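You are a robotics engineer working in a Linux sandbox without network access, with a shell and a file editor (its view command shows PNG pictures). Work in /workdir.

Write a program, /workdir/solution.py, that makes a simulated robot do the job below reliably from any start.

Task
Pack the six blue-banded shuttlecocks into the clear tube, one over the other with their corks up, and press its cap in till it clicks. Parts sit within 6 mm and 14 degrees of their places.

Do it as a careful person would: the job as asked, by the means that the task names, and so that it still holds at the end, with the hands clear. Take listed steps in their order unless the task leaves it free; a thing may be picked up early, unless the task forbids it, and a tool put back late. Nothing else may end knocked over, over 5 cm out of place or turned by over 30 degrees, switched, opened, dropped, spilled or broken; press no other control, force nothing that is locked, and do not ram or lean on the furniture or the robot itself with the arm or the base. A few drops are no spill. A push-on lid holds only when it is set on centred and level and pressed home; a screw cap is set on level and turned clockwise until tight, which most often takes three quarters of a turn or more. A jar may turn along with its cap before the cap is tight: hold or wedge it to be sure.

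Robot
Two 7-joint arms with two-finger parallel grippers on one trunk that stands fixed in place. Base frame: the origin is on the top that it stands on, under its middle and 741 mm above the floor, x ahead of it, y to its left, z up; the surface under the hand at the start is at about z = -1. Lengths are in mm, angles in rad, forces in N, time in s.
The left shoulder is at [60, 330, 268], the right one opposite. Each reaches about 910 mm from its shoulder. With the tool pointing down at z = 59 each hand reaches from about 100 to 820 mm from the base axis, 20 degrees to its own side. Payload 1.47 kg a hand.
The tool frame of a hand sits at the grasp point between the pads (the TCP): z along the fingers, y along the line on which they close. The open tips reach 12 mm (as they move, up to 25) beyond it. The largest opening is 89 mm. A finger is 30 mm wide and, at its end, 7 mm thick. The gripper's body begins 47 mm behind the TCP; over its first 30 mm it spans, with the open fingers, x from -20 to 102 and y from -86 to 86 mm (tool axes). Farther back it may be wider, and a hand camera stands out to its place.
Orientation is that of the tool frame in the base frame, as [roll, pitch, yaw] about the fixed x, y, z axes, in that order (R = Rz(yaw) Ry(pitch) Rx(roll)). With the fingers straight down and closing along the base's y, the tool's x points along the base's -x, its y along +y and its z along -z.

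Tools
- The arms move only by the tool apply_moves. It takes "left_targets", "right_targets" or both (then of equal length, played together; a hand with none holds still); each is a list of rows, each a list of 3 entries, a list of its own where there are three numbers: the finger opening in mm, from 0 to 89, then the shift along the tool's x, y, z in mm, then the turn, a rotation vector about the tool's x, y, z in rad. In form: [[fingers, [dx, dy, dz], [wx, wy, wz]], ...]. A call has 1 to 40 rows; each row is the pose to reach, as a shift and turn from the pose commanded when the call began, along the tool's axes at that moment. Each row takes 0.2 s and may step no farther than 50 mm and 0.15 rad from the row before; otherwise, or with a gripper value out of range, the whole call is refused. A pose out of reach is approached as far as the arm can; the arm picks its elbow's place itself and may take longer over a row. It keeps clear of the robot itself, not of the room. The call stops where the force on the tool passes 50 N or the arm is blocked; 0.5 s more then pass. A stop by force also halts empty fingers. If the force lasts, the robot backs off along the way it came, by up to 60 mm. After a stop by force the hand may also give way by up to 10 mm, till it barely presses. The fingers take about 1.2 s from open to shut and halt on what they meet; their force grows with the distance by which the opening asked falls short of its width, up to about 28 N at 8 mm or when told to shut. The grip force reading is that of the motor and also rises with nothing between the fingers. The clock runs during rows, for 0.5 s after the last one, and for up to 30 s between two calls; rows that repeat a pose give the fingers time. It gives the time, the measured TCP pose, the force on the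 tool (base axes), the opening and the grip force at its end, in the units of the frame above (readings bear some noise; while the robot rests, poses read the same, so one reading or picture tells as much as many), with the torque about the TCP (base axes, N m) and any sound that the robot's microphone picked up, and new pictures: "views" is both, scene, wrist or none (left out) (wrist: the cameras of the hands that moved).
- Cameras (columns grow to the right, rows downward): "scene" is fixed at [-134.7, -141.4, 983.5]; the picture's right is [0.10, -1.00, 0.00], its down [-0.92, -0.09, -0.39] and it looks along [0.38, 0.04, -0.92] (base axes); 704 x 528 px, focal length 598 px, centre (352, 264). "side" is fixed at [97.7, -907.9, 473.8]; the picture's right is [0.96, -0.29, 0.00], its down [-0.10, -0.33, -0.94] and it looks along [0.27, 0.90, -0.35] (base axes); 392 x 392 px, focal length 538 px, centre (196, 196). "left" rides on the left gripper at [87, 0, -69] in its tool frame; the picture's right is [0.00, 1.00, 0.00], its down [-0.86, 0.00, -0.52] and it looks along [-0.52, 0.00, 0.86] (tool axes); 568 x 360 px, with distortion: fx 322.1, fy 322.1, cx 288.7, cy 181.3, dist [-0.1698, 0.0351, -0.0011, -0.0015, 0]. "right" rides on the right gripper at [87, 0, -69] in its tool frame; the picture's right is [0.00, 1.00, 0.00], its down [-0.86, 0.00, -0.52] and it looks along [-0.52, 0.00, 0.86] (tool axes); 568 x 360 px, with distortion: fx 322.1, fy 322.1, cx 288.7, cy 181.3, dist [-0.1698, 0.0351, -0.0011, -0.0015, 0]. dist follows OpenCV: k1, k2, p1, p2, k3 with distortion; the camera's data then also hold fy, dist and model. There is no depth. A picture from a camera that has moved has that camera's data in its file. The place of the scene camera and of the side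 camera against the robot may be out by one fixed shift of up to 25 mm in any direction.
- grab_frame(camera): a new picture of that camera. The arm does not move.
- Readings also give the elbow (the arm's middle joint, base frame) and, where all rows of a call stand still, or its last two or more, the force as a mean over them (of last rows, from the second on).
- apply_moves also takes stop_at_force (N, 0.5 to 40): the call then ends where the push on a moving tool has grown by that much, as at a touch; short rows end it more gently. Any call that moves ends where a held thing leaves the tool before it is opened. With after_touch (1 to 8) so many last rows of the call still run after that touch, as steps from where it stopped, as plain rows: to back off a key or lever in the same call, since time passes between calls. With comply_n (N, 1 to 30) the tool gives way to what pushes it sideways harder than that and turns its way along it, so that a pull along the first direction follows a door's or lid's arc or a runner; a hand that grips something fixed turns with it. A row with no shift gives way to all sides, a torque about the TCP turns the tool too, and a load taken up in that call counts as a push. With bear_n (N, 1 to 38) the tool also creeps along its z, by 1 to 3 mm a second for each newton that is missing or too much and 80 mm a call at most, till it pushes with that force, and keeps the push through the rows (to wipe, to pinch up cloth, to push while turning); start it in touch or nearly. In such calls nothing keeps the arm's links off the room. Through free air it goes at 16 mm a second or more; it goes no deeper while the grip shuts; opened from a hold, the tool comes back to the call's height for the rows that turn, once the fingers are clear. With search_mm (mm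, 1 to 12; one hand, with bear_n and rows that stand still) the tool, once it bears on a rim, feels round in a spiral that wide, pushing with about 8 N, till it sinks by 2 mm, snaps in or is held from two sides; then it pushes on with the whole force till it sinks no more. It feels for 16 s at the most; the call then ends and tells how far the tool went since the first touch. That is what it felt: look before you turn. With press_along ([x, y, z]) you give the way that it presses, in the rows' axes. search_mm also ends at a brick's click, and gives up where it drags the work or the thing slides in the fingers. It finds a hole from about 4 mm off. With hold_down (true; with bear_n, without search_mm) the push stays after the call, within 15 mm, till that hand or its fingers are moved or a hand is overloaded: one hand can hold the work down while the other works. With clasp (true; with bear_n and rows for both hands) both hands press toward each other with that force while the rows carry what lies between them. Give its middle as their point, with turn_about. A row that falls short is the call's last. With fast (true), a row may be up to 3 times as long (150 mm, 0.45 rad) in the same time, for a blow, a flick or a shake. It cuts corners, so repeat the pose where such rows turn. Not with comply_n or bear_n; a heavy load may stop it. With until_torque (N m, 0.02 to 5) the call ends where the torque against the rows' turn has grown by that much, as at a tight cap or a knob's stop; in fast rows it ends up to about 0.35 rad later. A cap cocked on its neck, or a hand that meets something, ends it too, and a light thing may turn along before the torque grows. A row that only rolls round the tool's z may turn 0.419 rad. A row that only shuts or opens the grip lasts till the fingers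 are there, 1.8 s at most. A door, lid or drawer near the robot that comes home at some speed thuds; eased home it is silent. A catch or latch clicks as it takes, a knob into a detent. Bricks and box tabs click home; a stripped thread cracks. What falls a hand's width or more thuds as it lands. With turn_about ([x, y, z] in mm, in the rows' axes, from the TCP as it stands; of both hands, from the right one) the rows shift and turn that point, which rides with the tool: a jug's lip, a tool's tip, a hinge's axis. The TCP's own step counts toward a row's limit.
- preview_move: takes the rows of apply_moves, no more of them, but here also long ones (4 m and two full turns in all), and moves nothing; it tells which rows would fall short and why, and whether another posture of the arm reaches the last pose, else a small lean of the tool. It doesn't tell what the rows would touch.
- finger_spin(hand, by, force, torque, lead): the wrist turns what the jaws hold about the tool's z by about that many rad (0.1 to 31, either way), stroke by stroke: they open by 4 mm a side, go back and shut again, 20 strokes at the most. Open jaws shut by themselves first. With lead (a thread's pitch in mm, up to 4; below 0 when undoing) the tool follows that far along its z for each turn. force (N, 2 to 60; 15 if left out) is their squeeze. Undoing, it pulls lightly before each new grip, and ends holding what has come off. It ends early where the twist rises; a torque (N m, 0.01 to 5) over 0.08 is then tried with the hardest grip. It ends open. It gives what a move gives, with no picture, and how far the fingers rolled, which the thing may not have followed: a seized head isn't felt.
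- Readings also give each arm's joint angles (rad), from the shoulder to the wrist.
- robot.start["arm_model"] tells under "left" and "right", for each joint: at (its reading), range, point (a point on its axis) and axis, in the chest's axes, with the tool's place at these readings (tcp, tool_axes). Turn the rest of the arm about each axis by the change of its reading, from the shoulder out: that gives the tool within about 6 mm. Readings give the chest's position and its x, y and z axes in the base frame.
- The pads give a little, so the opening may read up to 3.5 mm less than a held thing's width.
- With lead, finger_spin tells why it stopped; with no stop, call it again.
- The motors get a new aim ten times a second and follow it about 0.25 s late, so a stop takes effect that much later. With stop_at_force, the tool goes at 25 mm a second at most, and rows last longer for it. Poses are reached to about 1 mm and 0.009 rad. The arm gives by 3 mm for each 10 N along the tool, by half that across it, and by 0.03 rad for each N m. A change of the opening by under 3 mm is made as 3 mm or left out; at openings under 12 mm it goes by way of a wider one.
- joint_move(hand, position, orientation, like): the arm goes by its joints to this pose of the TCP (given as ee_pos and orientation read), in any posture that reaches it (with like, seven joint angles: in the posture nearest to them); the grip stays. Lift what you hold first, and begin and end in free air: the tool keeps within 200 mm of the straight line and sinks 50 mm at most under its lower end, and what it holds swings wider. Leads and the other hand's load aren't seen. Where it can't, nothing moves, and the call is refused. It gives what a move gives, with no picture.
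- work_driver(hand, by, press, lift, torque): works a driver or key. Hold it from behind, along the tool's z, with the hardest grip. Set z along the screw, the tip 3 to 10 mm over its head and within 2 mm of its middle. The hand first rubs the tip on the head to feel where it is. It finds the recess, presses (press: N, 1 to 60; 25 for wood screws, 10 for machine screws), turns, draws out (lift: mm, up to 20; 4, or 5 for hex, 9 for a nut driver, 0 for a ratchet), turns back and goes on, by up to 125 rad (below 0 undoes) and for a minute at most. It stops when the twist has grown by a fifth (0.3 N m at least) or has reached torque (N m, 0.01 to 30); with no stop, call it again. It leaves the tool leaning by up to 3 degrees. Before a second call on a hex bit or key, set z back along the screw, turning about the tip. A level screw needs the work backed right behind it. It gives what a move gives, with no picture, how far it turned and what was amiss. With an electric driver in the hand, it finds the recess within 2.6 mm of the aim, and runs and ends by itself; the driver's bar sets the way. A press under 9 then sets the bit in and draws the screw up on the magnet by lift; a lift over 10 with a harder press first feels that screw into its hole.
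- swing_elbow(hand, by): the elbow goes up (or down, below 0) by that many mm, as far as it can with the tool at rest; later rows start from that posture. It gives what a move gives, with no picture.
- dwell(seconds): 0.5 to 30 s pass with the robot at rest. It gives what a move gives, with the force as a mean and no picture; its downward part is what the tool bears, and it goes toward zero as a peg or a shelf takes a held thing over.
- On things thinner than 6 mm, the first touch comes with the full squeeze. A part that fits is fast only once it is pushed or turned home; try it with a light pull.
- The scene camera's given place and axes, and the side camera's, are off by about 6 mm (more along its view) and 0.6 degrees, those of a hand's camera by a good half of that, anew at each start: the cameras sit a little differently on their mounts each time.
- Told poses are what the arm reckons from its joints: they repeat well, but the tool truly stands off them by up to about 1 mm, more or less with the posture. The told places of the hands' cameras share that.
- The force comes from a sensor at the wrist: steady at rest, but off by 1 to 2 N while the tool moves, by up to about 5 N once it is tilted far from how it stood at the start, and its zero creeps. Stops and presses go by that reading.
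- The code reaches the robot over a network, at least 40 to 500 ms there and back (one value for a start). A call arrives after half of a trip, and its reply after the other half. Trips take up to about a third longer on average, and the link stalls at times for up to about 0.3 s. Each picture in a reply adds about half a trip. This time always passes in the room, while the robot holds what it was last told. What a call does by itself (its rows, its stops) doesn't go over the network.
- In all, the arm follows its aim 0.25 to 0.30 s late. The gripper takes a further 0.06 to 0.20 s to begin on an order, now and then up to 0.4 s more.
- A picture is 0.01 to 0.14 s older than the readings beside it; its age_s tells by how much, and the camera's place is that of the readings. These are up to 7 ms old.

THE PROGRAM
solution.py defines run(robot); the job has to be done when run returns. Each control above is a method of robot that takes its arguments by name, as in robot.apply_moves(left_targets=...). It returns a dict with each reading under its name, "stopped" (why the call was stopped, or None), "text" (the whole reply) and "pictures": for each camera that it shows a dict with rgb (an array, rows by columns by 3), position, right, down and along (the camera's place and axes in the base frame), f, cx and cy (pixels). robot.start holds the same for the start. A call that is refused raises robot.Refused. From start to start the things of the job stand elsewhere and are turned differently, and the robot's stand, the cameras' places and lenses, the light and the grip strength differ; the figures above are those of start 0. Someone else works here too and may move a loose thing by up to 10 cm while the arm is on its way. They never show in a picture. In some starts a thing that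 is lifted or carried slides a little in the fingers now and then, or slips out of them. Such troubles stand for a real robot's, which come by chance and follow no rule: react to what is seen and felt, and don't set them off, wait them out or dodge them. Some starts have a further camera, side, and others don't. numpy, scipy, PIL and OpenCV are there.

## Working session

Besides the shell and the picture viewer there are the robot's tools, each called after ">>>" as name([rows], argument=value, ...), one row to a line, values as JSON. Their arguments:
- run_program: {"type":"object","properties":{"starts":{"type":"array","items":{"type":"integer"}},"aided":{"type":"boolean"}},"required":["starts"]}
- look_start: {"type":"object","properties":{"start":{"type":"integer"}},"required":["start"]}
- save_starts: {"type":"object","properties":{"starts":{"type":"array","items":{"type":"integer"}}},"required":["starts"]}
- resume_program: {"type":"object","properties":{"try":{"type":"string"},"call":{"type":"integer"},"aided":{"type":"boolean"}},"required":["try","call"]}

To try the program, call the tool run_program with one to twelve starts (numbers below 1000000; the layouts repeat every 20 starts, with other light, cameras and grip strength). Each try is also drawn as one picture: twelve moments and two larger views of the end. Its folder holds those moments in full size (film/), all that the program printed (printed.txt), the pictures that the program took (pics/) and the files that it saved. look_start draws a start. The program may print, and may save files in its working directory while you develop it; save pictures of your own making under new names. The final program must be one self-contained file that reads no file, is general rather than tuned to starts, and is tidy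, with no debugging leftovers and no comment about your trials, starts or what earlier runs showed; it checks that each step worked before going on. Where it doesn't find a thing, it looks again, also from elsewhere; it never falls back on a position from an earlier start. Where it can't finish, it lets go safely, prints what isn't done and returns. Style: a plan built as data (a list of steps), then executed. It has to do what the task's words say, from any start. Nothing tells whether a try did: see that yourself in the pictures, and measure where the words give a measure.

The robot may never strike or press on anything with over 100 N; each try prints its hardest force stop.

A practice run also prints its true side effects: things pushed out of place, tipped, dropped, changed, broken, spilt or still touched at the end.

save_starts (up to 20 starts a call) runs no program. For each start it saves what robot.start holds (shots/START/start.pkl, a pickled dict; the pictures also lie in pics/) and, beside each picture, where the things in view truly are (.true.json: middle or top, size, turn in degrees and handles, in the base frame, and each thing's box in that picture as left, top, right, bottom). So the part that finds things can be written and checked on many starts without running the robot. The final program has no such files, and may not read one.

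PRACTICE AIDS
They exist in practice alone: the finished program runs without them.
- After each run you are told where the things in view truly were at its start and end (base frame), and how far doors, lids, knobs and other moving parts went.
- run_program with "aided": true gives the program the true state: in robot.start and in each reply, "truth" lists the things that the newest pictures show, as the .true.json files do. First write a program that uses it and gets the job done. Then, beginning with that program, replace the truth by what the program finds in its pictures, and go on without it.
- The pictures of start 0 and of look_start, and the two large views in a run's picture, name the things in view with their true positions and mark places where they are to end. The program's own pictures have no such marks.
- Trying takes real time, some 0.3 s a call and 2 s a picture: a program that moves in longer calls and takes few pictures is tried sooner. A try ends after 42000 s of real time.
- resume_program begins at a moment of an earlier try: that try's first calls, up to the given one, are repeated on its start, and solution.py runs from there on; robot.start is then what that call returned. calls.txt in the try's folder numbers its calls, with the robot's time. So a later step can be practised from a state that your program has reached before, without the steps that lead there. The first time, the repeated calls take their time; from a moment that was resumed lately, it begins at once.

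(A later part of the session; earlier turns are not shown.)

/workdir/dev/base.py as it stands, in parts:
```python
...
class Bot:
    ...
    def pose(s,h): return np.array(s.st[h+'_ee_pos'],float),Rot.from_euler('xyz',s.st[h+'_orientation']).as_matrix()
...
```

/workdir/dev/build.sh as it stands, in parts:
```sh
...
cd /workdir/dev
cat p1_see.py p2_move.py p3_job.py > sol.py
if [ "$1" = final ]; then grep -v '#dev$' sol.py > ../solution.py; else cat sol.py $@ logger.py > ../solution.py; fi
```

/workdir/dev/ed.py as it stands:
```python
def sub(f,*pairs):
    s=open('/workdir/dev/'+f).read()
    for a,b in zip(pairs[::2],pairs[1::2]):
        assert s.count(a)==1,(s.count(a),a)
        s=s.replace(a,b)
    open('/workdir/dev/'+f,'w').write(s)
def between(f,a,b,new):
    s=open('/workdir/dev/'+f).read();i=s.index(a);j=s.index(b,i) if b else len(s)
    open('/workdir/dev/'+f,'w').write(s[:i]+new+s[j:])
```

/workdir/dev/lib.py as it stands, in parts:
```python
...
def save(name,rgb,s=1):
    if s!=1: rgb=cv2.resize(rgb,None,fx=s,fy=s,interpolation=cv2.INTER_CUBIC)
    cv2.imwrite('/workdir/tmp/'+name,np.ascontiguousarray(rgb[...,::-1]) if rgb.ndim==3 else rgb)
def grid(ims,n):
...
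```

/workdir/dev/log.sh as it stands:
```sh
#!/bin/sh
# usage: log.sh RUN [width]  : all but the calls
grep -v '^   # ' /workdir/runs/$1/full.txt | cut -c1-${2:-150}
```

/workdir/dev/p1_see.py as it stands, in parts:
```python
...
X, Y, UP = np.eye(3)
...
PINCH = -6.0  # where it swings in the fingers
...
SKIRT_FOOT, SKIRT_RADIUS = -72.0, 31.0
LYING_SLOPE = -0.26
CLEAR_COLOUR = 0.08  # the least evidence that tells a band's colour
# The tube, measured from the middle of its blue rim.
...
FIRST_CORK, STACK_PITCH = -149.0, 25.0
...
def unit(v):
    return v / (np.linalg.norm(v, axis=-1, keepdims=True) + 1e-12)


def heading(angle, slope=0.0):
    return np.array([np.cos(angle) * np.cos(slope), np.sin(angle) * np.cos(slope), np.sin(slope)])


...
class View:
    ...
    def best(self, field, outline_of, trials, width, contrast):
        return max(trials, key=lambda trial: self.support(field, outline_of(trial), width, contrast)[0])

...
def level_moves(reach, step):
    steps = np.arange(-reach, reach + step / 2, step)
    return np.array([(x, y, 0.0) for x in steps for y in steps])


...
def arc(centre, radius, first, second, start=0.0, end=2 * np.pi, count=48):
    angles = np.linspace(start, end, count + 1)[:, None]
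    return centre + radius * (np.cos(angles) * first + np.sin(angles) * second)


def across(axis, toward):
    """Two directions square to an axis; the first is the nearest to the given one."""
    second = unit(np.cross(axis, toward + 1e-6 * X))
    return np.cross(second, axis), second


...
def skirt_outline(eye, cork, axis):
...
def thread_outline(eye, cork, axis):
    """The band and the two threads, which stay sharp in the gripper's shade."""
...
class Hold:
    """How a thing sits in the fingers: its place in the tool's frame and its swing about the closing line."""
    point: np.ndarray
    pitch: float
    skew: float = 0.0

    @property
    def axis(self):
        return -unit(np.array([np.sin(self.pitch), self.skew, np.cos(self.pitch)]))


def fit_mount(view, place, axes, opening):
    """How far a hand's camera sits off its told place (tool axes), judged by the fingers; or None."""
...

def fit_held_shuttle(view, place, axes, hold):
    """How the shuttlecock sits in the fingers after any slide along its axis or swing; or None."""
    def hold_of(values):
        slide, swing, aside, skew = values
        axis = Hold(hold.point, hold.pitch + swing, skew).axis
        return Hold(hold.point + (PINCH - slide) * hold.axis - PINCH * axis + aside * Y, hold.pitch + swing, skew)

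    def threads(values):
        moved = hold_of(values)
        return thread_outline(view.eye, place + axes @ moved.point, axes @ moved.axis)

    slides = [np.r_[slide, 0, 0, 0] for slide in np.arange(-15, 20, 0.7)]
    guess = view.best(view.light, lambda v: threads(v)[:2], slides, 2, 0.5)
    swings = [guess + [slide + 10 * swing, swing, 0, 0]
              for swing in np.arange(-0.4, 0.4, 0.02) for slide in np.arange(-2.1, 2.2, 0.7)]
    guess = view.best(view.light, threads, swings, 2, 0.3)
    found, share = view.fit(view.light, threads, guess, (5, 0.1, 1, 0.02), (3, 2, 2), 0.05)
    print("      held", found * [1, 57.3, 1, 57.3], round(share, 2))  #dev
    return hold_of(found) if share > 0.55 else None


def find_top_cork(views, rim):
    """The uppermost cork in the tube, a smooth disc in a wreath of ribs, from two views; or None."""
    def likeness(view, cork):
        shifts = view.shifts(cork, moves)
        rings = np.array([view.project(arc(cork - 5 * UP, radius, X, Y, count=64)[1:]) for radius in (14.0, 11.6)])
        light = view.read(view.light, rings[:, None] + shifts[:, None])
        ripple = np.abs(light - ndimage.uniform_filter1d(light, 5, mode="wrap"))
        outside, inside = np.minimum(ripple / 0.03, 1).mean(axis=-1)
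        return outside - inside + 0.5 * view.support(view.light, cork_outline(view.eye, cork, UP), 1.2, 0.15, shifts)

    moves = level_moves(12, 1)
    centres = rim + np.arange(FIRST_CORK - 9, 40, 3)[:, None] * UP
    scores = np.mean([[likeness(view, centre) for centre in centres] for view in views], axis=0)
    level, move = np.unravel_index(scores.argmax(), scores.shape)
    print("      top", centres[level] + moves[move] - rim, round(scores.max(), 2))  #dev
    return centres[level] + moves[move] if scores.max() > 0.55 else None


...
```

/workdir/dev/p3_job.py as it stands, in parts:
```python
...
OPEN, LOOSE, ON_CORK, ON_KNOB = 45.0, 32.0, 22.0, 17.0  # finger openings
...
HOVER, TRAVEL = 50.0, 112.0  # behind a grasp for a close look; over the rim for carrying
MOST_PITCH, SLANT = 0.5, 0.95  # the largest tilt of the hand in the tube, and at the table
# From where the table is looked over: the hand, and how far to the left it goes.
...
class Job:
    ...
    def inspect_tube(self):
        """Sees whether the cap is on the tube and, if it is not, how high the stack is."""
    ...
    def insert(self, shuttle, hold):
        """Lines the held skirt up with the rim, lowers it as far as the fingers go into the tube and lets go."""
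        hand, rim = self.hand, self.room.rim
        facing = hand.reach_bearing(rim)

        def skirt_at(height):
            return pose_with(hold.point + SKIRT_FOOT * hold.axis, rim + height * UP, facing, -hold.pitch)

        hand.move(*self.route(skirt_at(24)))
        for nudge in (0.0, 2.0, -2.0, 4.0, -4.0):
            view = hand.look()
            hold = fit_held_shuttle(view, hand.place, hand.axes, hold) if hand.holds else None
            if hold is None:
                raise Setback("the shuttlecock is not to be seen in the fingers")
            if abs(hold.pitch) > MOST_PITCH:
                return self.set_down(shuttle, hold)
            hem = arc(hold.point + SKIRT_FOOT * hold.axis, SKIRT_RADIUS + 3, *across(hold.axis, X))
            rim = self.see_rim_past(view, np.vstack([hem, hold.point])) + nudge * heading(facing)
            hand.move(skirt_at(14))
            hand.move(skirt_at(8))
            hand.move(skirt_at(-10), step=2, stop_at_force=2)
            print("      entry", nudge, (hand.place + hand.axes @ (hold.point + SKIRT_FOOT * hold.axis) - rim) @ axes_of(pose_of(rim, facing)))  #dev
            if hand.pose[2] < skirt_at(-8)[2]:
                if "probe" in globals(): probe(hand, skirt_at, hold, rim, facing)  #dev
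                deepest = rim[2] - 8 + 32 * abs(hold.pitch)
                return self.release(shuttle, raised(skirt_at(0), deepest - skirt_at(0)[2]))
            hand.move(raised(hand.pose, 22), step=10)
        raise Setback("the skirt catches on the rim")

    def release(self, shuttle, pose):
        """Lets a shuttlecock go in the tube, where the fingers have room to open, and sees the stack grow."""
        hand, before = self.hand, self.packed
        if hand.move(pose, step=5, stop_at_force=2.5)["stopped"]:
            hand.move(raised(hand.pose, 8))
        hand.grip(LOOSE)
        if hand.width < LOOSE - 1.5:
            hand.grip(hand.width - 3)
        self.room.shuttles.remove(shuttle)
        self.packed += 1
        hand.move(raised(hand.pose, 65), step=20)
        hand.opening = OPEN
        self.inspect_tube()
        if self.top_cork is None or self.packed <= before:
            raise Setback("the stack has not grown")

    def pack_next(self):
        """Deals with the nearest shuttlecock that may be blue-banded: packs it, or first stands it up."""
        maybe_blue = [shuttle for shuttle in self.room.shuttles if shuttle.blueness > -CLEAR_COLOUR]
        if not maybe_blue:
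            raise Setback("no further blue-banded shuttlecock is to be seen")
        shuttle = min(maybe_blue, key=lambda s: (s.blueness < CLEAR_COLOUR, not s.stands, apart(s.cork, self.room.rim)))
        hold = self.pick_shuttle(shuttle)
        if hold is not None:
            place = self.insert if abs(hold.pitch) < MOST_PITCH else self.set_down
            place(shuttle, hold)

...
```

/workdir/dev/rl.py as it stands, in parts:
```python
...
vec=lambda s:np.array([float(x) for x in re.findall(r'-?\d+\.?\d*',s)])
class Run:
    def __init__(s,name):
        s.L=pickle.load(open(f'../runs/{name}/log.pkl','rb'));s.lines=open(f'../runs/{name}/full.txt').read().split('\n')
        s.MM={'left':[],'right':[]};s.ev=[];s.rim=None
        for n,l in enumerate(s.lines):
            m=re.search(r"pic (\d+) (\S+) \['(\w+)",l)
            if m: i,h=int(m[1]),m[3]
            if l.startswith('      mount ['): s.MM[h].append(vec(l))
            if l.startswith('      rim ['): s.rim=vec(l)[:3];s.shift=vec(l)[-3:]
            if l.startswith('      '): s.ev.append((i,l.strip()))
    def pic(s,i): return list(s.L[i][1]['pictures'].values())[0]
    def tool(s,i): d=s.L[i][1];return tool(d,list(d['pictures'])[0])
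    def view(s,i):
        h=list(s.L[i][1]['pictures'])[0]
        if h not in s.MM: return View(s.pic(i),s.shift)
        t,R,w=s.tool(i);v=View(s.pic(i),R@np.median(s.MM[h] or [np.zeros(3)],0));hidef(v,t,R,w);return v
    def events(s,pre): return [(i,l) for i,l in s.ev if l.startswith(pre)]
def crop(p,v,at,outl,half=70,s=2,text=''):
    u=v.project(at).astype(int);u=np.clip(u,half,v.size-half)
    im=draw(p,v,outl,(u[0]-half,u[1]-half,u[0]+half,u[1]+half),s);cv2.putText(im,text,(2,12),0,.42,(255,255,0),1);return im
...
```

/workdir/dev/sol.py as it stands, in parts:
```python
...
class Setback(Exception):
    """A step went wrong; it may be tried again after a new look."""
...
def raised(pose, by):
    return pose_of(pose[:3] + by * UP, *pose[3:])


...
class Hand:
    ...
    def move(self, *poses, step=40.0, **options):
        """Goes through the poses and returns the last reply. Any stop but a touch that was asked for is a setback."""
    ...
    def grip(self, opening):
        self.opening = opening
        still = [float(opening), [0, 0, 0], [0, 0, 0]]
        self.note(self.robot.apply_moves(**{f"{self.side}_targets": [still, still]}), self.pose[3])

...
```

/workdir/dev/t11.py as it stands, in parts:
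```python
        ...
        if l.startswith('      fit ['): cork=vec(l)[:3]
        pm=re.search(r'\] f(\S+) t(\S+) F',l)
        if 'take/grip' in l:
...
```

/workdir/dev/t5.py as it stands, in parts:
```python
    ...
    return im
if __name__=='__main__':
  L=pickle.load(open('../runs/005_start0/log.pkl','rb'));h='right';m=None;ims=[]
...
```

```bash
cd /workdir/dev; ls ../runs/013_start6/film | head -20; cat > t16.py <<'E'
from rl import *
ims=[]
r=Run('013_start6')
T=r.events('top')
for i,l in T[7:13]:
    for j in(i-1,i):
        v=r.view(j);ims.append(crop(r.pic(j),v,r.rim-20*UP,[],80,2,str(j)+l[:30]))
for i,l in r.events('held')[:8]:
    v=r.view(i);ims.append(crop(r.pic(i),v,r.rim+10*UP,[],80,2,str(i)+l[:40]))
lib.save('a.png',lib.grid(ims,5))
E
python t16.py; ./log.sh 013_start6 100 | sed -n '1,50p' | grep -v 'cap \['
```

```text
00_0s.png
01_44s.png
02_80s.png
03_129s.png
04_185s.png
05_260s.png
06_364s.png
07_491s.png
08_648s.png
09_755s.png
10_844s.png
11_919s.png
== look over the table
      mount [1.1 3.1 0.9]
      mount [ 0.2 -3.4 -1.5]
      mount [ 0.  -3.8 -1.8]
      mount [-0.  -3.4 -1.3]
      rim [ 289.7 -170.4  224.3] [array([ 293.9, -168.8,  228.7]), array([ 295.7, -179.4,  233.5]), 
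      top [ -1.   2. -86.] 0.35
      cap votes [([106.0, -28.0], 2.29)]
      shuttle [ 282.  -278.    62.3] [0. 0. 1.] 0.34 2.48
      shuttle [ 256.  -406.    62.3] [0. 0. 1.] 0.35 1.73
      shuttle [326.  -48.   62.3] [0. 0. 1.] -0.21 1.71
      shuttle [234.  -42.   62.3] [0. 0. 1.] 0.23 1.5
      shuttle [168.   94.   62.3] [0. 0. 1.] 0.51 1.41
      shuttle [ 128.  -230.    62.3] [0. 0. 1.] 0.17 1.33
      shuttle [ 154.  -370.    62.3] [0. 0. 1.] -0.26 1.22
      shuttle [336.   68.   62.3] [0. 0. 1.] 0.23 1.08
== pack shuttlecock 1
      chose right [ 284.1 -280.1   74. ] [5.5, -0.25] 108 of 22 gap 30 roll 0.7
      fit [ 283.5 -274.2   62.3] [1.5 3.8 0. ] [0.0, 0.68, 0.49]
      held [ 0.6  2.9 -0.7 -2.7] 0.68
      rim off [-0.4 -0.1  0. ]
      entry 0.0 [-0.  -0.2 -0.9]
      held [-0.6 -1.6  0.2 -1.6] 0.71
      rim off [-0.8 -0.2  0. ]
      entry 2.0 [0.2 0.9 1.3]
      held [ 0.6 -0.1 -0.2 -2. ] 0.64
      rim off [-0.6  0.1  0. ]
      entry -2.0 [ 0.6 -0.4  2.9]
      held [-0.2 -0.9  0.6 -0.6] 0.69
      rim off [-0.6 -0.1  0. ]
      entry 4.0 [ 0.8 -0.6  0.7]
      held [ 0.5  1.4 -0.5 -1.5] 0.68
      rim off [-0.4  0.4  0. ]
      entry -4.0 [-0.1  0.1  0.1]
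pack shuttlecock 1: the skirt catches on the rim
      mount [0.7 3.4 1.2]
      top [ -2.   2. -83.] 0.35
      cap votes [([108.0, -26.0], 3.07), ([390.0, -382.0], 0.21)]
      shuttle [ 282.  -276.    62.3] [0. 0. 1.] 0.3 2.43
      shuttle [326.  -48.   62.3] [0. 0. 1.] -0.31 1.87
      shuttle [ 256.  -406.    62.3] [0. 0. 1.] 0.33 1.84
      shuttle [234.  -42.   62.3] [0. 0. 1.] 0.25 1.72
      shuttle [ 156.  -370.    62.3] [0. 0. 1.] -0.29 1.39
      shuttle [ 128.  -230.    62.3] [0. 0. 1.] 0.2 1.36
      shuttle [336.   68.   62.3] [0. 0. 1.] 0.21 1.24
      shuttle [168.   94.   62.3] [0. 0. 1.] 0.52 1.08
      chose right [ 284.1 -278.1   74. ] [5.5, -0.25] 108 of 21 gap 28 roll 0.7
      fit [ 284.1 -273.7   62.3] [2.1 2.3 0. ] [0.0, 0.68, 0.48]
```

View /workdir/tmp/a.png

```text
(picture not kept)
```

```bash
cd /workdir/dev; grep -E 'release|held \[|top' ../runs/013_start6/full.txt | sed 's/ q \[[^]]*\]//' | tail -24 | head -19| cut -c1-140; grep -B3 -A3 'left the tool' ../runs/013_start1/full.txt | sed 's/ q \[[^]]*\]//' | cut -c1-200; cat > t17.py <<'E'
from rl import *
ims=[]
for name,idx in (('013_start6',(0,13,14)),('013_start7',(0,)),('013_start1',(2,)),('013_start4',(0,))):
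  r=Run(name);H=r.events('held')
  for k in idx:
    i,l=H[k];v=r.view(i);t,R,w=r.tool(i);h=Hold(np.array([0,0,12.]),-np.arcsin(R[2,0]));c=t+R@h.point
    ims.append(crop(r.pic(i),v,c-25*UP,[x[::3] for x in thread_outline(v.eye,c,UP)]+skirt_outline(v.eye,c,UP),90,3,str(i)+l[:40]))
lib.save('a.png',lib.grid(ims,3))
E
python t17.py
```

```text
      held [-0.8  0.3  0.  -0.5] 0.77
   # 286 574.5 insert/release r [288.9, -171.6, 222.6] f0.61 t-0.21 F [-0.1, 0.1, 0.2] w 25.8 
   # 287 575.7 release/grip r [288.9, -171.6, 222.5] f0.61 t-0.21 F [-0.1, 0.0, 0.4] w 32.0 
   # 288 577.4 insert/release r [288.5, -171.5, 288.1] f0.61 t-0.21 F [-0.1, -0.1, -0.1] w 32.0 
      top [ -1.   0. -74.] 1.01
      held [ 0.  -0.4  0.1  0.6] 0.87
   # 312 634.2 insert/release r [289.1, -170.0, 297.7] f0.61 t0.00 F [0.0, -0.2, 0.1] w 26.9 ['TOUCH']
   # 313 635.3 insert/release r [289.3, -170.1, 306.0] f0.61 t0.00 F [0.0, 0.0, -0.4] w 26.9 
   # 314 636.8 release/grip r [289.1, -170.0, 306.9] f0.61 t0.00 F [0.2, -0.1, 0.3] w 32.3 
   # 315 638.4 insert/release r [289.4, -170.1, 371.4] f0.61 t0.00 F [-0.1, 0.2, 0.3] w 32.3 
      top [ -9. -12. -83.] 0.4
      top [ -7.  -2. -56.] 0.41
      held [ 0.5 -0.6  0.1  0.4] 0.87
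   # 353 726.7 insert/release r [288.8, -170.6, 298.3] f0.61 t0.01 F [-0.2, 0.1, 0.3] w 25.8 ['TOUCH']
   # 354 727.8 insert/release r [289.0, -170.2, 306.3] f0.61 t0.01 F [0.0, -0.1, -0.7] w 25.8 
   # 355 729.0 release/grip r [289.0, -170.3, 307.2] f0.61 t0.01 F [-0.2, 0.0, 0.4] w 32.0 
   # 356 730.7 insert/release r [288.8, -170.6, 371.7] f0.61 t0.01 F [0.0, 0.0, -0.1] w 32.0 
      top [  8.   4. -29.] 0.42
      top [  4.   7. -38.] 0.41
   # 209 496.3 set_cap/take l [183.5, -112.5, 38.3] f-1.05 t0.00 F [-0.9, 0.3, 0.0] w 45.2 
   # 210 498.5 take/grip l [183.5, -112.5, 38.3] f-1.05 t0.00 F [-0.7, 0.4, 0.3] w 23.6 
      expect [ 0.6  0.1 29.7]
   # 211 500.3 carry_out/set_cap l [182.9, -112.8, 260.1] f-1.04 t-0.00 F [-0.8, 0.2, -0.7] w 16.4 ['heard: thud', 'stopped in row 6 (left hand): the held thing left the tool; the commanded pose is no
set the cap on the tube: stopped in row 6 (left hand): the held thing left the tool; the commanded pose is now the measured one
   # 212 501.7 carry_out/free_hand l [182.7, -112.4, 345.1] f-1.04 t0.00 F [-1.1, -0.1, -0.2] w 16.4 
   # 213 505.2 survey/look_from_above l [384.5, 124.9, 441.3] f0.00 t0.21 F [-1.0, 0.4, -0.5] w 45.2 
   # 214 pic 41 survey/look_from_above ['left']
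```

View /workdir/tmp/a.png

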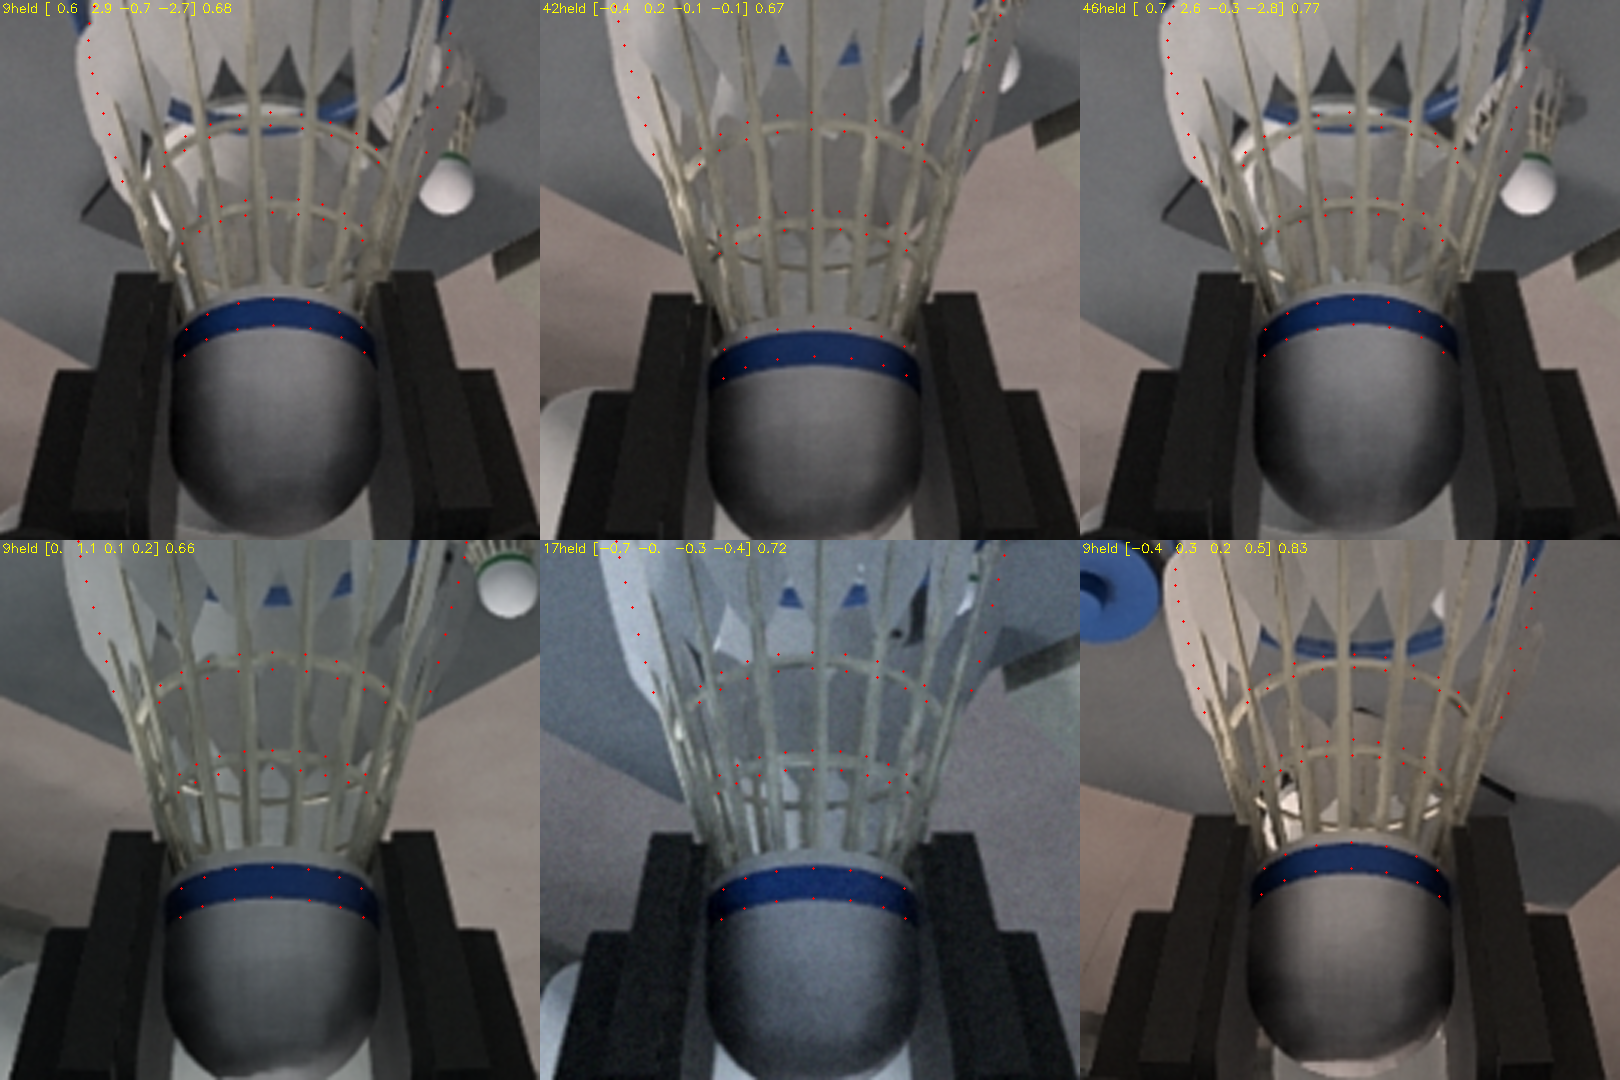

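```bash
cd /workdir/dev; for s in 1 6; do grep -E 'insert/probe|  probe' ../runs/013_start$s/full.txt | sed 's/ q \[[^]]*\]//' | tail -18 | cut -c1-140; done; grep -h 'insert/release.*TOUCH' ../runs/01[23]_*/full.txt | sed 's/ q \[[^]]*\]//'| cut -c1-120; grep -c 'insert/release.*TOUCH' ../runs/01[23]_*/full.txt
```

```text
   # 140 328.2 insert/probe r [314.2, -135.0, 306.4] f0.66 t0.01 F [0.0, -0.2, -0.6] w 26.5 ['TOUCH']
   # 141 331.3 insert/probe r [309.7, -137.7, 306.4] f0.66 t0.01 F [0.3, -0.4, -0.6] w 26.5 
   # 142 337.2 insert/probe r [305.0, -142.2, 305.9] f0.66 t0.01 F [0.6, -0.5, -0.4] w 26.5 
   # 143 340.6 insert/probe r [309.7, -137.9, 306.3] f0.66 t0.02 F [0.2, -0.4, -0.3] w 26.5 
   # 144 346.7 insert/probe r [313.1, -142.9, 305.8] f0.66 t0.01 F [0.1, -0.1, -0.6] w 26.5 ['TOUCH']
   # 145 349.9 insert/probe r [310.1, -138.4, 306.9] f0.66 t0.01 F [0.1, -0.3, -0.6] w 26.5 
   # 146 356.6 insert/probe r [306.1, -133.4, 305.1] f0.66 t0.01 F [0.4, -0.6, -0.4] w 26.5 ['TOUCH']
   # 147 360.1 insert/probe r [308.7, -138.0, 306.1] f0.66 t0.01 F [0.3, -0.3, -0.7] w 26.5 
      probe right [5.3 6.1 6.  5.8] mid [-0.4  0.1] half [5.7 5.9] -0.7 -0.1
   # 176 409.5 insert/probe r [312.4, -135.8, 307.0] f0.66 t0.00 F [0.4, -0.3, -0.3] w 26.8 
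   # 177 412.8 insert/probe r [308.2, -138.1, 307.9] f0.65 t-0.01 F [0.4, 0.0, -0.4] w 26.8 
   # 178 418.2 insert/probe r [303.3, -142.0, 307.4] f0.65 t0.00 F [0.7, 0.5, -0.5] w 26.8 ['TOUCH']
   # 179 421.3 insert/probe r [307.8, -138.1, 307.4] f0.66 t0.00 F [0.4, -0.2, -0.6] w 26.8 
   # 180 427.3 insert/probe r [310.6, -143.6, 307.2] f0.66 t0.00 F [0.1, 0.2, -0.4] w 26.8 
   # 181 430.6 insert/probe r [308.4, -139.9, 306.8] f0.66 t0.00 F [0.4, -0.1, -0.4] w 26.8 
   # 182 436.9 insert/probe r [304.3, -134.5, 307.5] f0.66 t0.00 F [0.6, -0.5, -0.4] w 26.8 ['TOUCH']
   # 183 440.0 insert/probe r [307.1, -139.6, 308.2] f0.65 t-0.00 F [0.4, 0.0, -0.6] w 26.8 
      probe right [5.8 5.  5.6 5.3] mid [0.4 0.2] half [5.4 5.5] 0.0 0.3
   # 304 604.3 insert/probe r [291.2, -169.2, 298.3] f0.61 t0.00 F [-0.1, -0.1, 0.3] w 26.9 ['TOUCH']
   # 305 606.2 insert/probe r [288.7, -169.8, 299.1] f0.61 t0.00 F [0.0, 0.0, 0.3] w 26.9 
   # 306 611.7 insert/probe r [284.4, -172.5, 298.5] f0.61 t0.01 F [0.1, 0.1, 0.3] w 26.9 
   # 307 614.8 insert/probe r [288.4, -170.4, 298.5] f0.61 t0.01 F [-0.1, 0.0, 0.4] w 26.9 
   # 308 620.6 insert/probe r [293.5, -175.3, 298.0] f0.61 t0.01 F [-0.1, 0.1, 0.4] w 26.9 
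   # 309 624.3 insert/probe r [288.9, -170.3, 298.8] f0.61 t0.01 F [0.1, 0.0, 0.3] w 26.9 
   # 310 630.1 insert/probe r [286.1, -165.4, 298.6] f0.61 t0.01 F [0.1, -0.3, 0.4] w 26.9 ['TOUCH']
   # 311 633.2 insert/probe r [289.3, -169.6, 298.6] f0.61 t0.01 F [-0.3, 0.5, 0.9] w 26.9 
      probe right [1.7 5.1 6.7 5. ] mid [-1.7  0.9] half [3.4 5.9] -0.4 0.6
   # 345 698.0 insert/probe r [293.2, -167.2, 298.3] f0.61 t0.00 F [-0.2, -0.1, 0.2] w 25.8 ['TOUCH']
   # 346 701.1 insert/probe r [288.5, -170.5, 298.3] f0.61 t0.01 F [0.1, 0.1, 0.3] w 25.8 
   # 347 706.6 insert/probe r [283.5, -172.8, 298.6] f0.61 t0.01 F [0.3, 0.1, 0.3] w 25.8 
   # 348 709.9 insert/probe r [289.2, -170.3, 298.5] f0.61 t0.01 F [-0.1, 0.1, 0.3] w 25.8 
   # 349 714.0 insert/probe r [291.3, -173.6, 298.3] f0.61 t0.01 F [-0.3, 0.1, 0.2] w 25.8 ['TOUCH']
   # 350 716.6 insert/probe r [288.0, -170.7, 299.0] f0.61 t0.01 F [0.3, -0.1, 0.4] w 25.8 
   # 351 722.4 insert/probe r [285.8, -165.5, 298.8] f0.61 t0.01 F [0.1, -0.1, 0.4] w 25.8 ['TOUCH']
   # 352 725.7 insert/probe r [288.7, -170.3, 298.8] f0.61 t0.01 F [-0.2, 0.2, 0.4] w 25.8 
      probe right [4.8 5.6 4.1 5.3] mid [-0.4 -0.6] half [5.2 4.7] -0.6 0.4
   # 113 324.2 insert/release l [341.8, 28.0, 301.0] f-0.82 t0.00 F [0.6, 0.4, 0.9] w 26.0 ['TOUCH']
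   # 141 267.0 insert/release r [296.1, -169.5, 297.6] f0.61 t-0.25 F [0.0, 0.3, -0.5] w 26.9 ['TOUCH']
   # 312 634.2 insert/release r [289.1, -170.0, 297.7] f0.61 t0.00 F [0.0, -0.2, 0.1] w 26.9 ['TOUCH']
   # 353 726.7 insert/release r [288.8, -170.6, 298.3] f0.61 t0.01 F [-0.2, 0.1, 0.3] w 25.8 ['TOUCH']
   # 34 82.4 insert/release r [273.0, -135.2, 295.0] f0.73 t-0.47 F [0.0, -0.6, 0.0] w 26.7 ['TOUCH']
../runs/012_start0/full.txt:0
../runs/012_start1/full.txt:0
../runs/012_start2/full.txt:0
../runs/012_start4/full.txt:0
../runs/013_start1/full.txt:0
../runs/013_start3/full.txt:1
../runs/013_start4/full.txt:0
../runs/013_start5/full.txt:0
../runs/013_start6/full.txt:3
../runs/013_start7/full.txt:1
```

```bash
cd /workdir/dev; cat > t18.py <<'E'
from rl import *
def ax(f,t): return np.column_stack([heading(f,t),heading(f-np.pi/2),heading(f,t-np.pi/2)])
def samples(names):
  for name in names:
    r=Run(name);first=False
    for l in r.lines:
        m=re.search(r"pic (\d+) (\S+) \['(\w+)",l)
        if m: i=int(m[1])
        if l.startswith('      fit ['): cork=vec(l)[:3]
        pm=re.search(r'\] f(\S+) t(\S+) F',l)
        if 'take/grip' in l:
            P=vec(l[l.index('['):])[:3];A=ax(float(pm[1]),float(pm[2]));h=Hold((cork-P)@A*[1,0,1],-float(pm[2]));first=True
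        if l.startswith('      held [') and first:
            first=False;yield name,i,r.view(i),*r.tool(i)[:2],h
def fit(view,place,axes,hold,mode,HR=30.5):
    def hold_of(values):
        slide, swing, aside = values
        axis = Hold(hold.point, hold.pitch + swing).axis
        return Hold(hold.point + (PINCH - slide) * hold.axis - PINCH * axis + aside * Y, hold.pitch + swing)
    def threads(values):
        m = hold_of(values);c,a=place + axes @ m.point, axes @ m.axis
        o=thread_outline(view.eye,c,a);hem=arc(c-72*a,HR,*across(a,view.eye-c),-.8,.8,48)
        return {0:o,1:o[:2]+[hem],2:o+[hem],3:o+[hem]}[mode]
    field=view.light if mode<3 else view.light-2*np.minimum(view.blue,0)
    slides = [np.r_[slide, 0, 0] for slide in np.arange(-15, 20, 0.7)]
    guess = view.best(field, lambda v: threads(v)[:2], slides, 2, 0.5)
    swings = [guess + [slide + 10 * swing, swing, 0] for swing in np.arange(-0.3, 0.3, 0.015) for slide in (-.7,0,.7)]
    guess = view.best(field, threads, swings, 2, 0.3)
    found, share = view.fit(field, threads, guess, (5, 0.1, 1), (3, 2, 2), 0.05)
    return found*[1,57.3,1],share
if __name__=='__main__':
  R=[]
  for name,i,v,t,A,h in samples(sorted(p.split('/')[-1] for p in glob.glob('../runs/01[23]_*'))):
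    o=[fit(v,t,A,h,m) for m in range(4)];R.append([h.pitch]+[x[0][1] for x in o]+[x[1] for x in o]+[o[2][0][2]])
    if np.abs(R[-1][1:5]).max()>1.2: print(name,i,np.array(R[-1]))
  R=np.array(R)
  for p in (0,.25,.45):
    S=R[abs(R[:,0]-p)<.1];print(p,len(S),np.median(S,0),S.std(0),S[:,5:9].min(0),sep='\n')
E
python t18.py
```

```text
012_start0 13 [ 0.    0.06  1.4   0.94  0.84  0.92  0.83  0.83  0.81 -0.23]
012_start0 25 [ 0.    0.24 11.34  1.13  1.06  0.85  0.89  0.73  0.77 -0.24]
012_start0 35 [ 0.    0.02 10.94  1.13  1.21  0.89  0.96  0.78  0.79 -0.28]
012_start1 13 [ 0.44  1.94  2.8   2.74  2.73  0.69  0.85  0.69  0.76 -0.69]
012_start1 31 [-0.   -0.21 10.61  1.05  0.91  0.86  0.87  0.76  0.77  0.03]
012_start2 9 [-0.    0.35  1.36  1.17  1.12  0.78  0.85  0.74  0.82 -0.14]
012_start2 13 [ 0.    0.55  1.99  1.64  1.54  0.83  0.85  0.78  0.82 -0.24]
012_start2 17 [ 0.25 -1.45  0.47  0.29  0.21  0.79  0.9   0.78  0.86 -0.16]
012_start2 25 [-0.01  0.31 11.07  1.15  1.02  0.86  0.88  0.73  0.78 -0.31]
012_start2 29 [-0.   -0.18 11.88  0.37  0.25  0.86  0.89  0.73  0.79 -0.23]
012_start4 9 [0.25 0.36 1.63 1.49 1.37 0.8  0.82 0.78 0.79 0.2 ]
012_start4 13 [-0.    0.56  1.5   1.34  1.28  0.84  0.86  0.81  0.86  0.04]
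012_start4 17 [-0.    0.21  1.22  0.98  0.93  0.86  0.88  0.83  0.84  0.06]
012_start4 21 [-0.    0.48  1.31  1.1   0.96  0.86  0.81  0.8   0.81  0.35]
013_start1 9 [ 0.25  0.29  1.45  1.29  1.25  0.71  0.8   0.7   0.74 -0.31]
013_start1 13 [-0.01 -0.03  1.66  1.3   1.24  0.86  0.88  0.79  0.79 -0.18]
013_start1 17 [ 0.44  0.58  2.11  1.98  1.95  0.69  0.82  0.71  0.77 -0.42]
013_start1 25 [-0.   -0.65 11.57  0.46  0.28  0.81  0.87  0.71  0.75 -0.32]
013_start1 29 [ 0.   -0.56 11.51  0.78  0.69  0.84  0.86  0.69  0.74 -0.37]
013_start3 13 [ 0.    0.3   1.74  1.33  1.31  0.83  0.85  0.76  0.81 -0.04]
013_start3 17 [ 0.    0.16  1.59  1.25  1.22  0.86  0.81  0.77  0.82 -0.41]
013_start3 21 [-0.    0.26  1.27  0.98  0.95  0.87  0.73  0.79  0.81  0.09]
013_start3 31 [ 0.24  0.71 13.37  1.62  1.55  0.8   0.73  0.73  0.75 -0.29]
013_start3 35 [ 0.    0.22 10.2   1.06  0.93  0.86  0.89  0.74  0.81 -0.03]
013_start4 9 [0.25 0.21 1.42 1.25 1.13 0.83 0.82 0.78 0.8  0.26]
013_start4 17 [ 0.    0.38  1.45  1.18  1.14  0.89  0.85  0.83  0.83 -0.18]
013_start4 25 [ 0.    0.23 11.7   0.88  0.86  0.84  0.88  0.72  0.77 -0.13]
013_start4 29 [ 0.    0.45 12.05  1.11  1.07  0.8   0.94  0.7   0.73  0.22]
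013_start5 17 [0.24 1.14 2.02 1.85 1.77 0.82 0.87 0.79 0.82 0.21]
013_start5 25 [ 0.01 -0.55  9.76  0.57  0.57  0.86  0.94  0.73  0.79 -0.06]
013_start5 29 [-0.    0.02 10.59  0.92  0.97  0.85  0.98  0.74  0.79  0.31]
013_start6 9 [ 0.25  2.39  1.16  1.22  1.13  0.7   0.82  0.71  0.72 -0.43]
013_start6 21 [ 0.26  2.27  1.6   1.66  1.61  0.73  0.83  0.7   0.73 -0.26]
013_start6 33 [ 0.25  2.    0.96  0.93  0.84  0.75  0.81  0.71  0.73 -0.35]
013_start6 42 [ 0.45  0.22  1.64  1.51  1.49  0.66  0.81  0.67  0.74 -0.25]
013_start6 46 [ 0.25  2.43  1.3   1.31  1.23  0.73  0.83  0.74  0.75 -0.2 ]
013_start6 58 [ 0.25 -8.   -1.65 -1.68 -1.69  0.56  0.81  0.7   0.7  -0.95]
013_start6 74 [-0.   -0.63 10.38  0.82  0.73  0.86  0.89  0.74  0.77  0.04]
013_start7 9 [ 0.45  1.1   2.54  2.46  2.42  0.65  0.86  0.68  0.73 -0.24]
013_start7 13 [ 0.45  1.46  1.9   1.84  1.8   0.68  0.85  0.71  0.76 -0.13]
013_start7 17 [ 0.   -0.42  1.31  0.91  0.87  0.88  0.82  0.81  0.83 -0.03]
013_start7 25 [ 0.    0.28 10.67  1.16  1.07  0.84  0.94  0.72  0.73  0.17]
013_start7 29 [ 0.25  0.56 14.12  1.44  1.31  0.71  0.92  0.66  0.66 -0.16]
0
43
[ 0.   -0.08  1.36  0.92  0.87  0.86  0.85  0.76  0.81 -0.08]
[0.   0.38 4.64 0.32 0.34 0.04 0.06 0.04 0.03 0.22]
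[0.69 0.7  0.66 0.73]
0.25
13
[ 0.25  0.56  1.42  1.29  1.23  0.75  0.82  0.73  0.75 -0.24]
[0.01 2.61 4.66 0.87 0.86 0.07 0.05 0.04 0.05 0.3 ]
[0.56 0.73 0.66 0.66]
0.45
5
[ 0.45  1.1   2.11  1.98  1.95  0.68  0.85  0.69  0.76 -0.25]
[0.   0.61 0.42 0.44 0.44 0.02 0.02 0.02 0.01 0.2 ]
[0.65 0.81 0.67 0.73]
```

```bash
cd /workdir/dev; python - <<'E'
from ed import *
between('p1_see.py','def fit_held_shuttle','def find_top_cork','''def fit_held_shuttle(view, place, axes, hold):
    """How the shuttlecock sits in the fingers after any slide along its axis or swing; or None."""
    def hold_of(values):
        slide, swing, aside = values
        axis = Hold(hold.point, hold.pitch + swing).axis
        return Hold(hold.at(PINCH - slide) - PINCH * axis + aside * Y, hold.pitch + swing)

    def outline_of(values):
        cork, axis = place + axes @ hold_of(values).point, axes @ hold_of(values).axis
        hem = arc(cork + HEM[0] * axis, HEM[1], *across(axis, view.eye - cork), -0.8, 0.8)
        return thread_outline(view.eye, cork, axis) + [hem]

    slides = [np.r_[slide, 0, 0] for slide in np.arange(-15, 20, 0.7)]
    guess = view.best(view.light, lambda v: outline_of(v)[:2], slides, 2, 0.5)
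    swings = [guess + [slide + 10 * swing, swing, 0] for swing in np.arange(-0.3, 0.3, 0.015) for slide in (-1, 0, 1)]
    guess = view.best(view.light, outline_of, swings, 2, 0.3)
    found, share = view.fit(view.light, outline_of, guess, (5, 0.1, 1), (3, 2, 2), 0.05)
    print("      held", found * [1, 57.3, 1], round(share, 2))  #dev
    return hold_of(found) if share > 0.5 else None


''')
sub('p1_see.py','''    pitch: float
    skew: float = 0.0

    @property
    def axis(self):
        return -unit(np.array([np.sin(self.pitch), self.skew, np.cos(self.pitch)]))
''','''    pitch: float

    @property
    def axis(self):
        return -np.array([np.sin(self.pitch), 0.0, np.cos(self.pitch)])

    def at(self, height):
        return self.point + height * self.axis
''','LYING_SLOPE = -0.26\n','HEM = (-73.0, 31.7)  # the tips of the feathers\nLYING_SLOPE = -0.26\n',
'moves = level_moves(12, 1)','moves = level_moves(22.5, 1.25)')
sub('p3_job.py','hold.point + SKIRT_FOOT * hold.axis, rim + height','hold.at(SKIRT_FOOT), rim + height',
'arc(hold.point + SKIRT_FOOT * hold.axis,','arc(hold.at(SKIRT_FOOT),')
between('p3_job.py','            if hand.pose[2] < skirt_at(-8)[2]:','    def pack_next','''            if hand.pose[2] < skirt_at(-8)[2]:
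                seat = FIRST_CORK + self.packed * STACK_PITCH + SKIRT_FOOT
                end = skirt_at(max(seat, rim[2] - DEEPEST + 40 * abs(hold.pitch) - skirt_at(0)[2]))
                if not hand.move(raised(end, 8), step=5, stop_at_force=2.5)["stopped"]:
                    hand.move(end, step=1, stop_at_force=1.5)
                    print("      release", hand.pose[:3] - end[:3], round(hand.pose[2] - rim[2], 1))  #dev
                    return self.release(shuttle)
                print("      release STUCK", hand.pose[2] - skirt_at(0)[2])  #dev
            hand.move(raised(hand.pose, skirt_at(24)[2] - hand.pose[2]), step=10)
        raise Setback("the skirt catches on the rim")

    def leave_tube(self):
        """Opens the fingers no wider than the tube lets them, draws them out and looks in."""
        hand = self.hand
        hand.grip(LOOSE)
        if hand.width < LOOSE - 1.5:
            hand.grip(hand.width - 3)
        hand.move(raised(hand.pose, 15), step=5)
        hand.move(raised(hand.pose, 55), step=20)
        hand.opening = OPEN
        self.inspect_tube()

    def release(self, shuttle):
        self.room.shuttles.remove(shuttle)
        self.packed = expected = self.packed + 1
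        self.leave_tube()
        if self.top_cork is None or self.packed < expected:
            raise Setback("the stack has not grown")

''')
sub('p3_job.py','MOST_PITCH, SLANT =','DEEPEST = 11.0  # how far the TCP of an upright hand goes under the rim\nMOST_PITCH, SLANT =')
E
grep -n . ../runs/013_start6/calls.txt | sed -n '340,365p' | cut -c1-120; grep -E '^   # 35[5-9]|^   # 36[0-1]' ../runs/013_start6/full.txt | cut -c1-110; cat base.py | head -30
```

```text
340:340 687.9 s apply_moves
341:341 688.0 s grab_frame
342:342 689.4 s apply_moves
343:343 690.5 s apply_moves
344:344 693.3 s apply_moves
345:345 698.0 s apply_moves
346:346 701.1 s apply_moves
347:347 706.6 s apply_moves
348:348 709.9 s apply_moves
349:349 714.0 s apply_moves
350:350 716.6 s apply_moves
351:351 722.4 s apply_moves
352:352 725.7 s apply_moves
353:353 726.7 s apply_moves
354:354 727.8 s apply_moves
355:355 729.0 s apply_moves
356:356 730.7 s apply_moves
357:357 732.2 s apply_moves
358:358 732.5 s grab_frame
359:359 733.9 s apply_moves
360:360 734.0 s grab_frame
361:361 736.0 s apply_moves
362:362 740.0 s apply_moves
363:363 744.1 s apply_moves
364:364 744.3 s grab_frame
365:365 748.4 s apply_moves
   # 355 729.0 release/grip r [289.0, -170.3, 307.2] f0.61 t0.01 F [-0.2, 0.0, 0.4] w 32.0 q [ 0.2 -0.7  0.3  
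   # 356 730.7 insert/release r [288.8, -170.6, 371.7] f0.61 t0.01 F [0.0, 0.0, -0.1] w 32.0 q [ 0.2 -0.7  0.2
   # 357 732.2 inspect_tube/look_into_tube r [262.1, -232.5, 299.7] f0.61 t0.35 F [0.1, 0.0, 0.5] w 44.9 q [ 0
   # 358 pic 75 inspect_tube/look_into_tube ['right']
   # 359 733.9 inspect_tube/look_into_tube r [222.3, -174.8, 299.0] f0.61 t0.36 F [0.4, -0.2, 0.2] w 44.9 q [ 
   # 360 pic 76 inspect_tube/look_into_tube ['right']
   # 361 736.0 carry_out/free_hand r [222.2, -174.4, 337.2] f0.61 t0.36 F [0.2, -0.2, 0.3] w 44.9 q [ 0.3 -1.3
import numpy as np, cv2, pickle, time
from scipy.spatial.transform import Rotation as Rot
def down(yaw=0.0,tilt=0.0):
    return Rot.from_euler('z',yaw).as_matrix()@np.diag([-1.,1,-1])@Rot.from_euler('y',tilt).as_matrix()
class Bot:
    def __init__(s,robot):
        s.r=robot;s.st=dict(robot.start);s.grip={h:s.st[h+'_gripper_width'] for h in('left','right')};s.log=[];s.cmd={h:s.pose(h) for h in s.grip}
    def pose(s,h): return np.array(s.st[h+'_ee_pos'],float),Rot.from_euler('xyz',s.st[h+'_orientation']).as_matrix()
    def up(s,r,tag=''):
        s.st.update(r);s.log.append((tag,dict(s.st)))
        return r
    def show(s,h,tag,p,R):
        d=s.st;pm,Rm=s.pose(h)
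        print(tag,d['time'],'e',np.round(pm-p,1),np.round(Rot.from_matrix(Rm@R.T).as_rotvec()*1000),'F',d[h+'_contact_force'],'w',d[h+'_gripper_width'],d[h+'_grasp_force'],'q',np.round(d[h+'_joint angles'],1),d['stopped'] or '',[l for l in d['text'].split('\n') if not l.startswith(('left_','right_','chest','time')) and 'allow a turn' not in l] or '')
    def go(s,h,p,R=None,g=None,step=40,turn=.14,hold=0,views='none',tag='',**k):
        p0,R0=s.cmd[h];R=R0 if R is None else R
        p=p0 if p is None else np.array(p,float)
        if g is not None:s.grip[h]=g
        d=R0.T@(p-p0);w=Rot.from_matrix(R0.T@R).as_rotvec()
        n=int(max(1,np.ceil(np.linalg.norm(d)/step),np.ceil(np.linalg.norm(w)/turn)))
        rows=[[float(s.grip[h]),(d*i/n).tolist(),(w*i/n).tolist()] for i in range(1,n+1)]
        rows+=[rows[-1]]*hold
        r=s.up(s.r.apply_moves(**{h+'_targets':rows},views=views,**k),tag)
        s.cmd[h]=s.pose(h) if r['stopped'] or 'bear_n' in k else (p,R)
        s.show(h,tag+' ->'+str(np.round(p,1)),p,R);return r
    def grab(s,c,tag=''):
        r=s.r.grab_frame(camera=c);s.log.append((tag,{**s.st,**r}));return r['pictures'][c]
    def dump(s): pickle.dump(s.log,open('log.pkl','wb'))
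```

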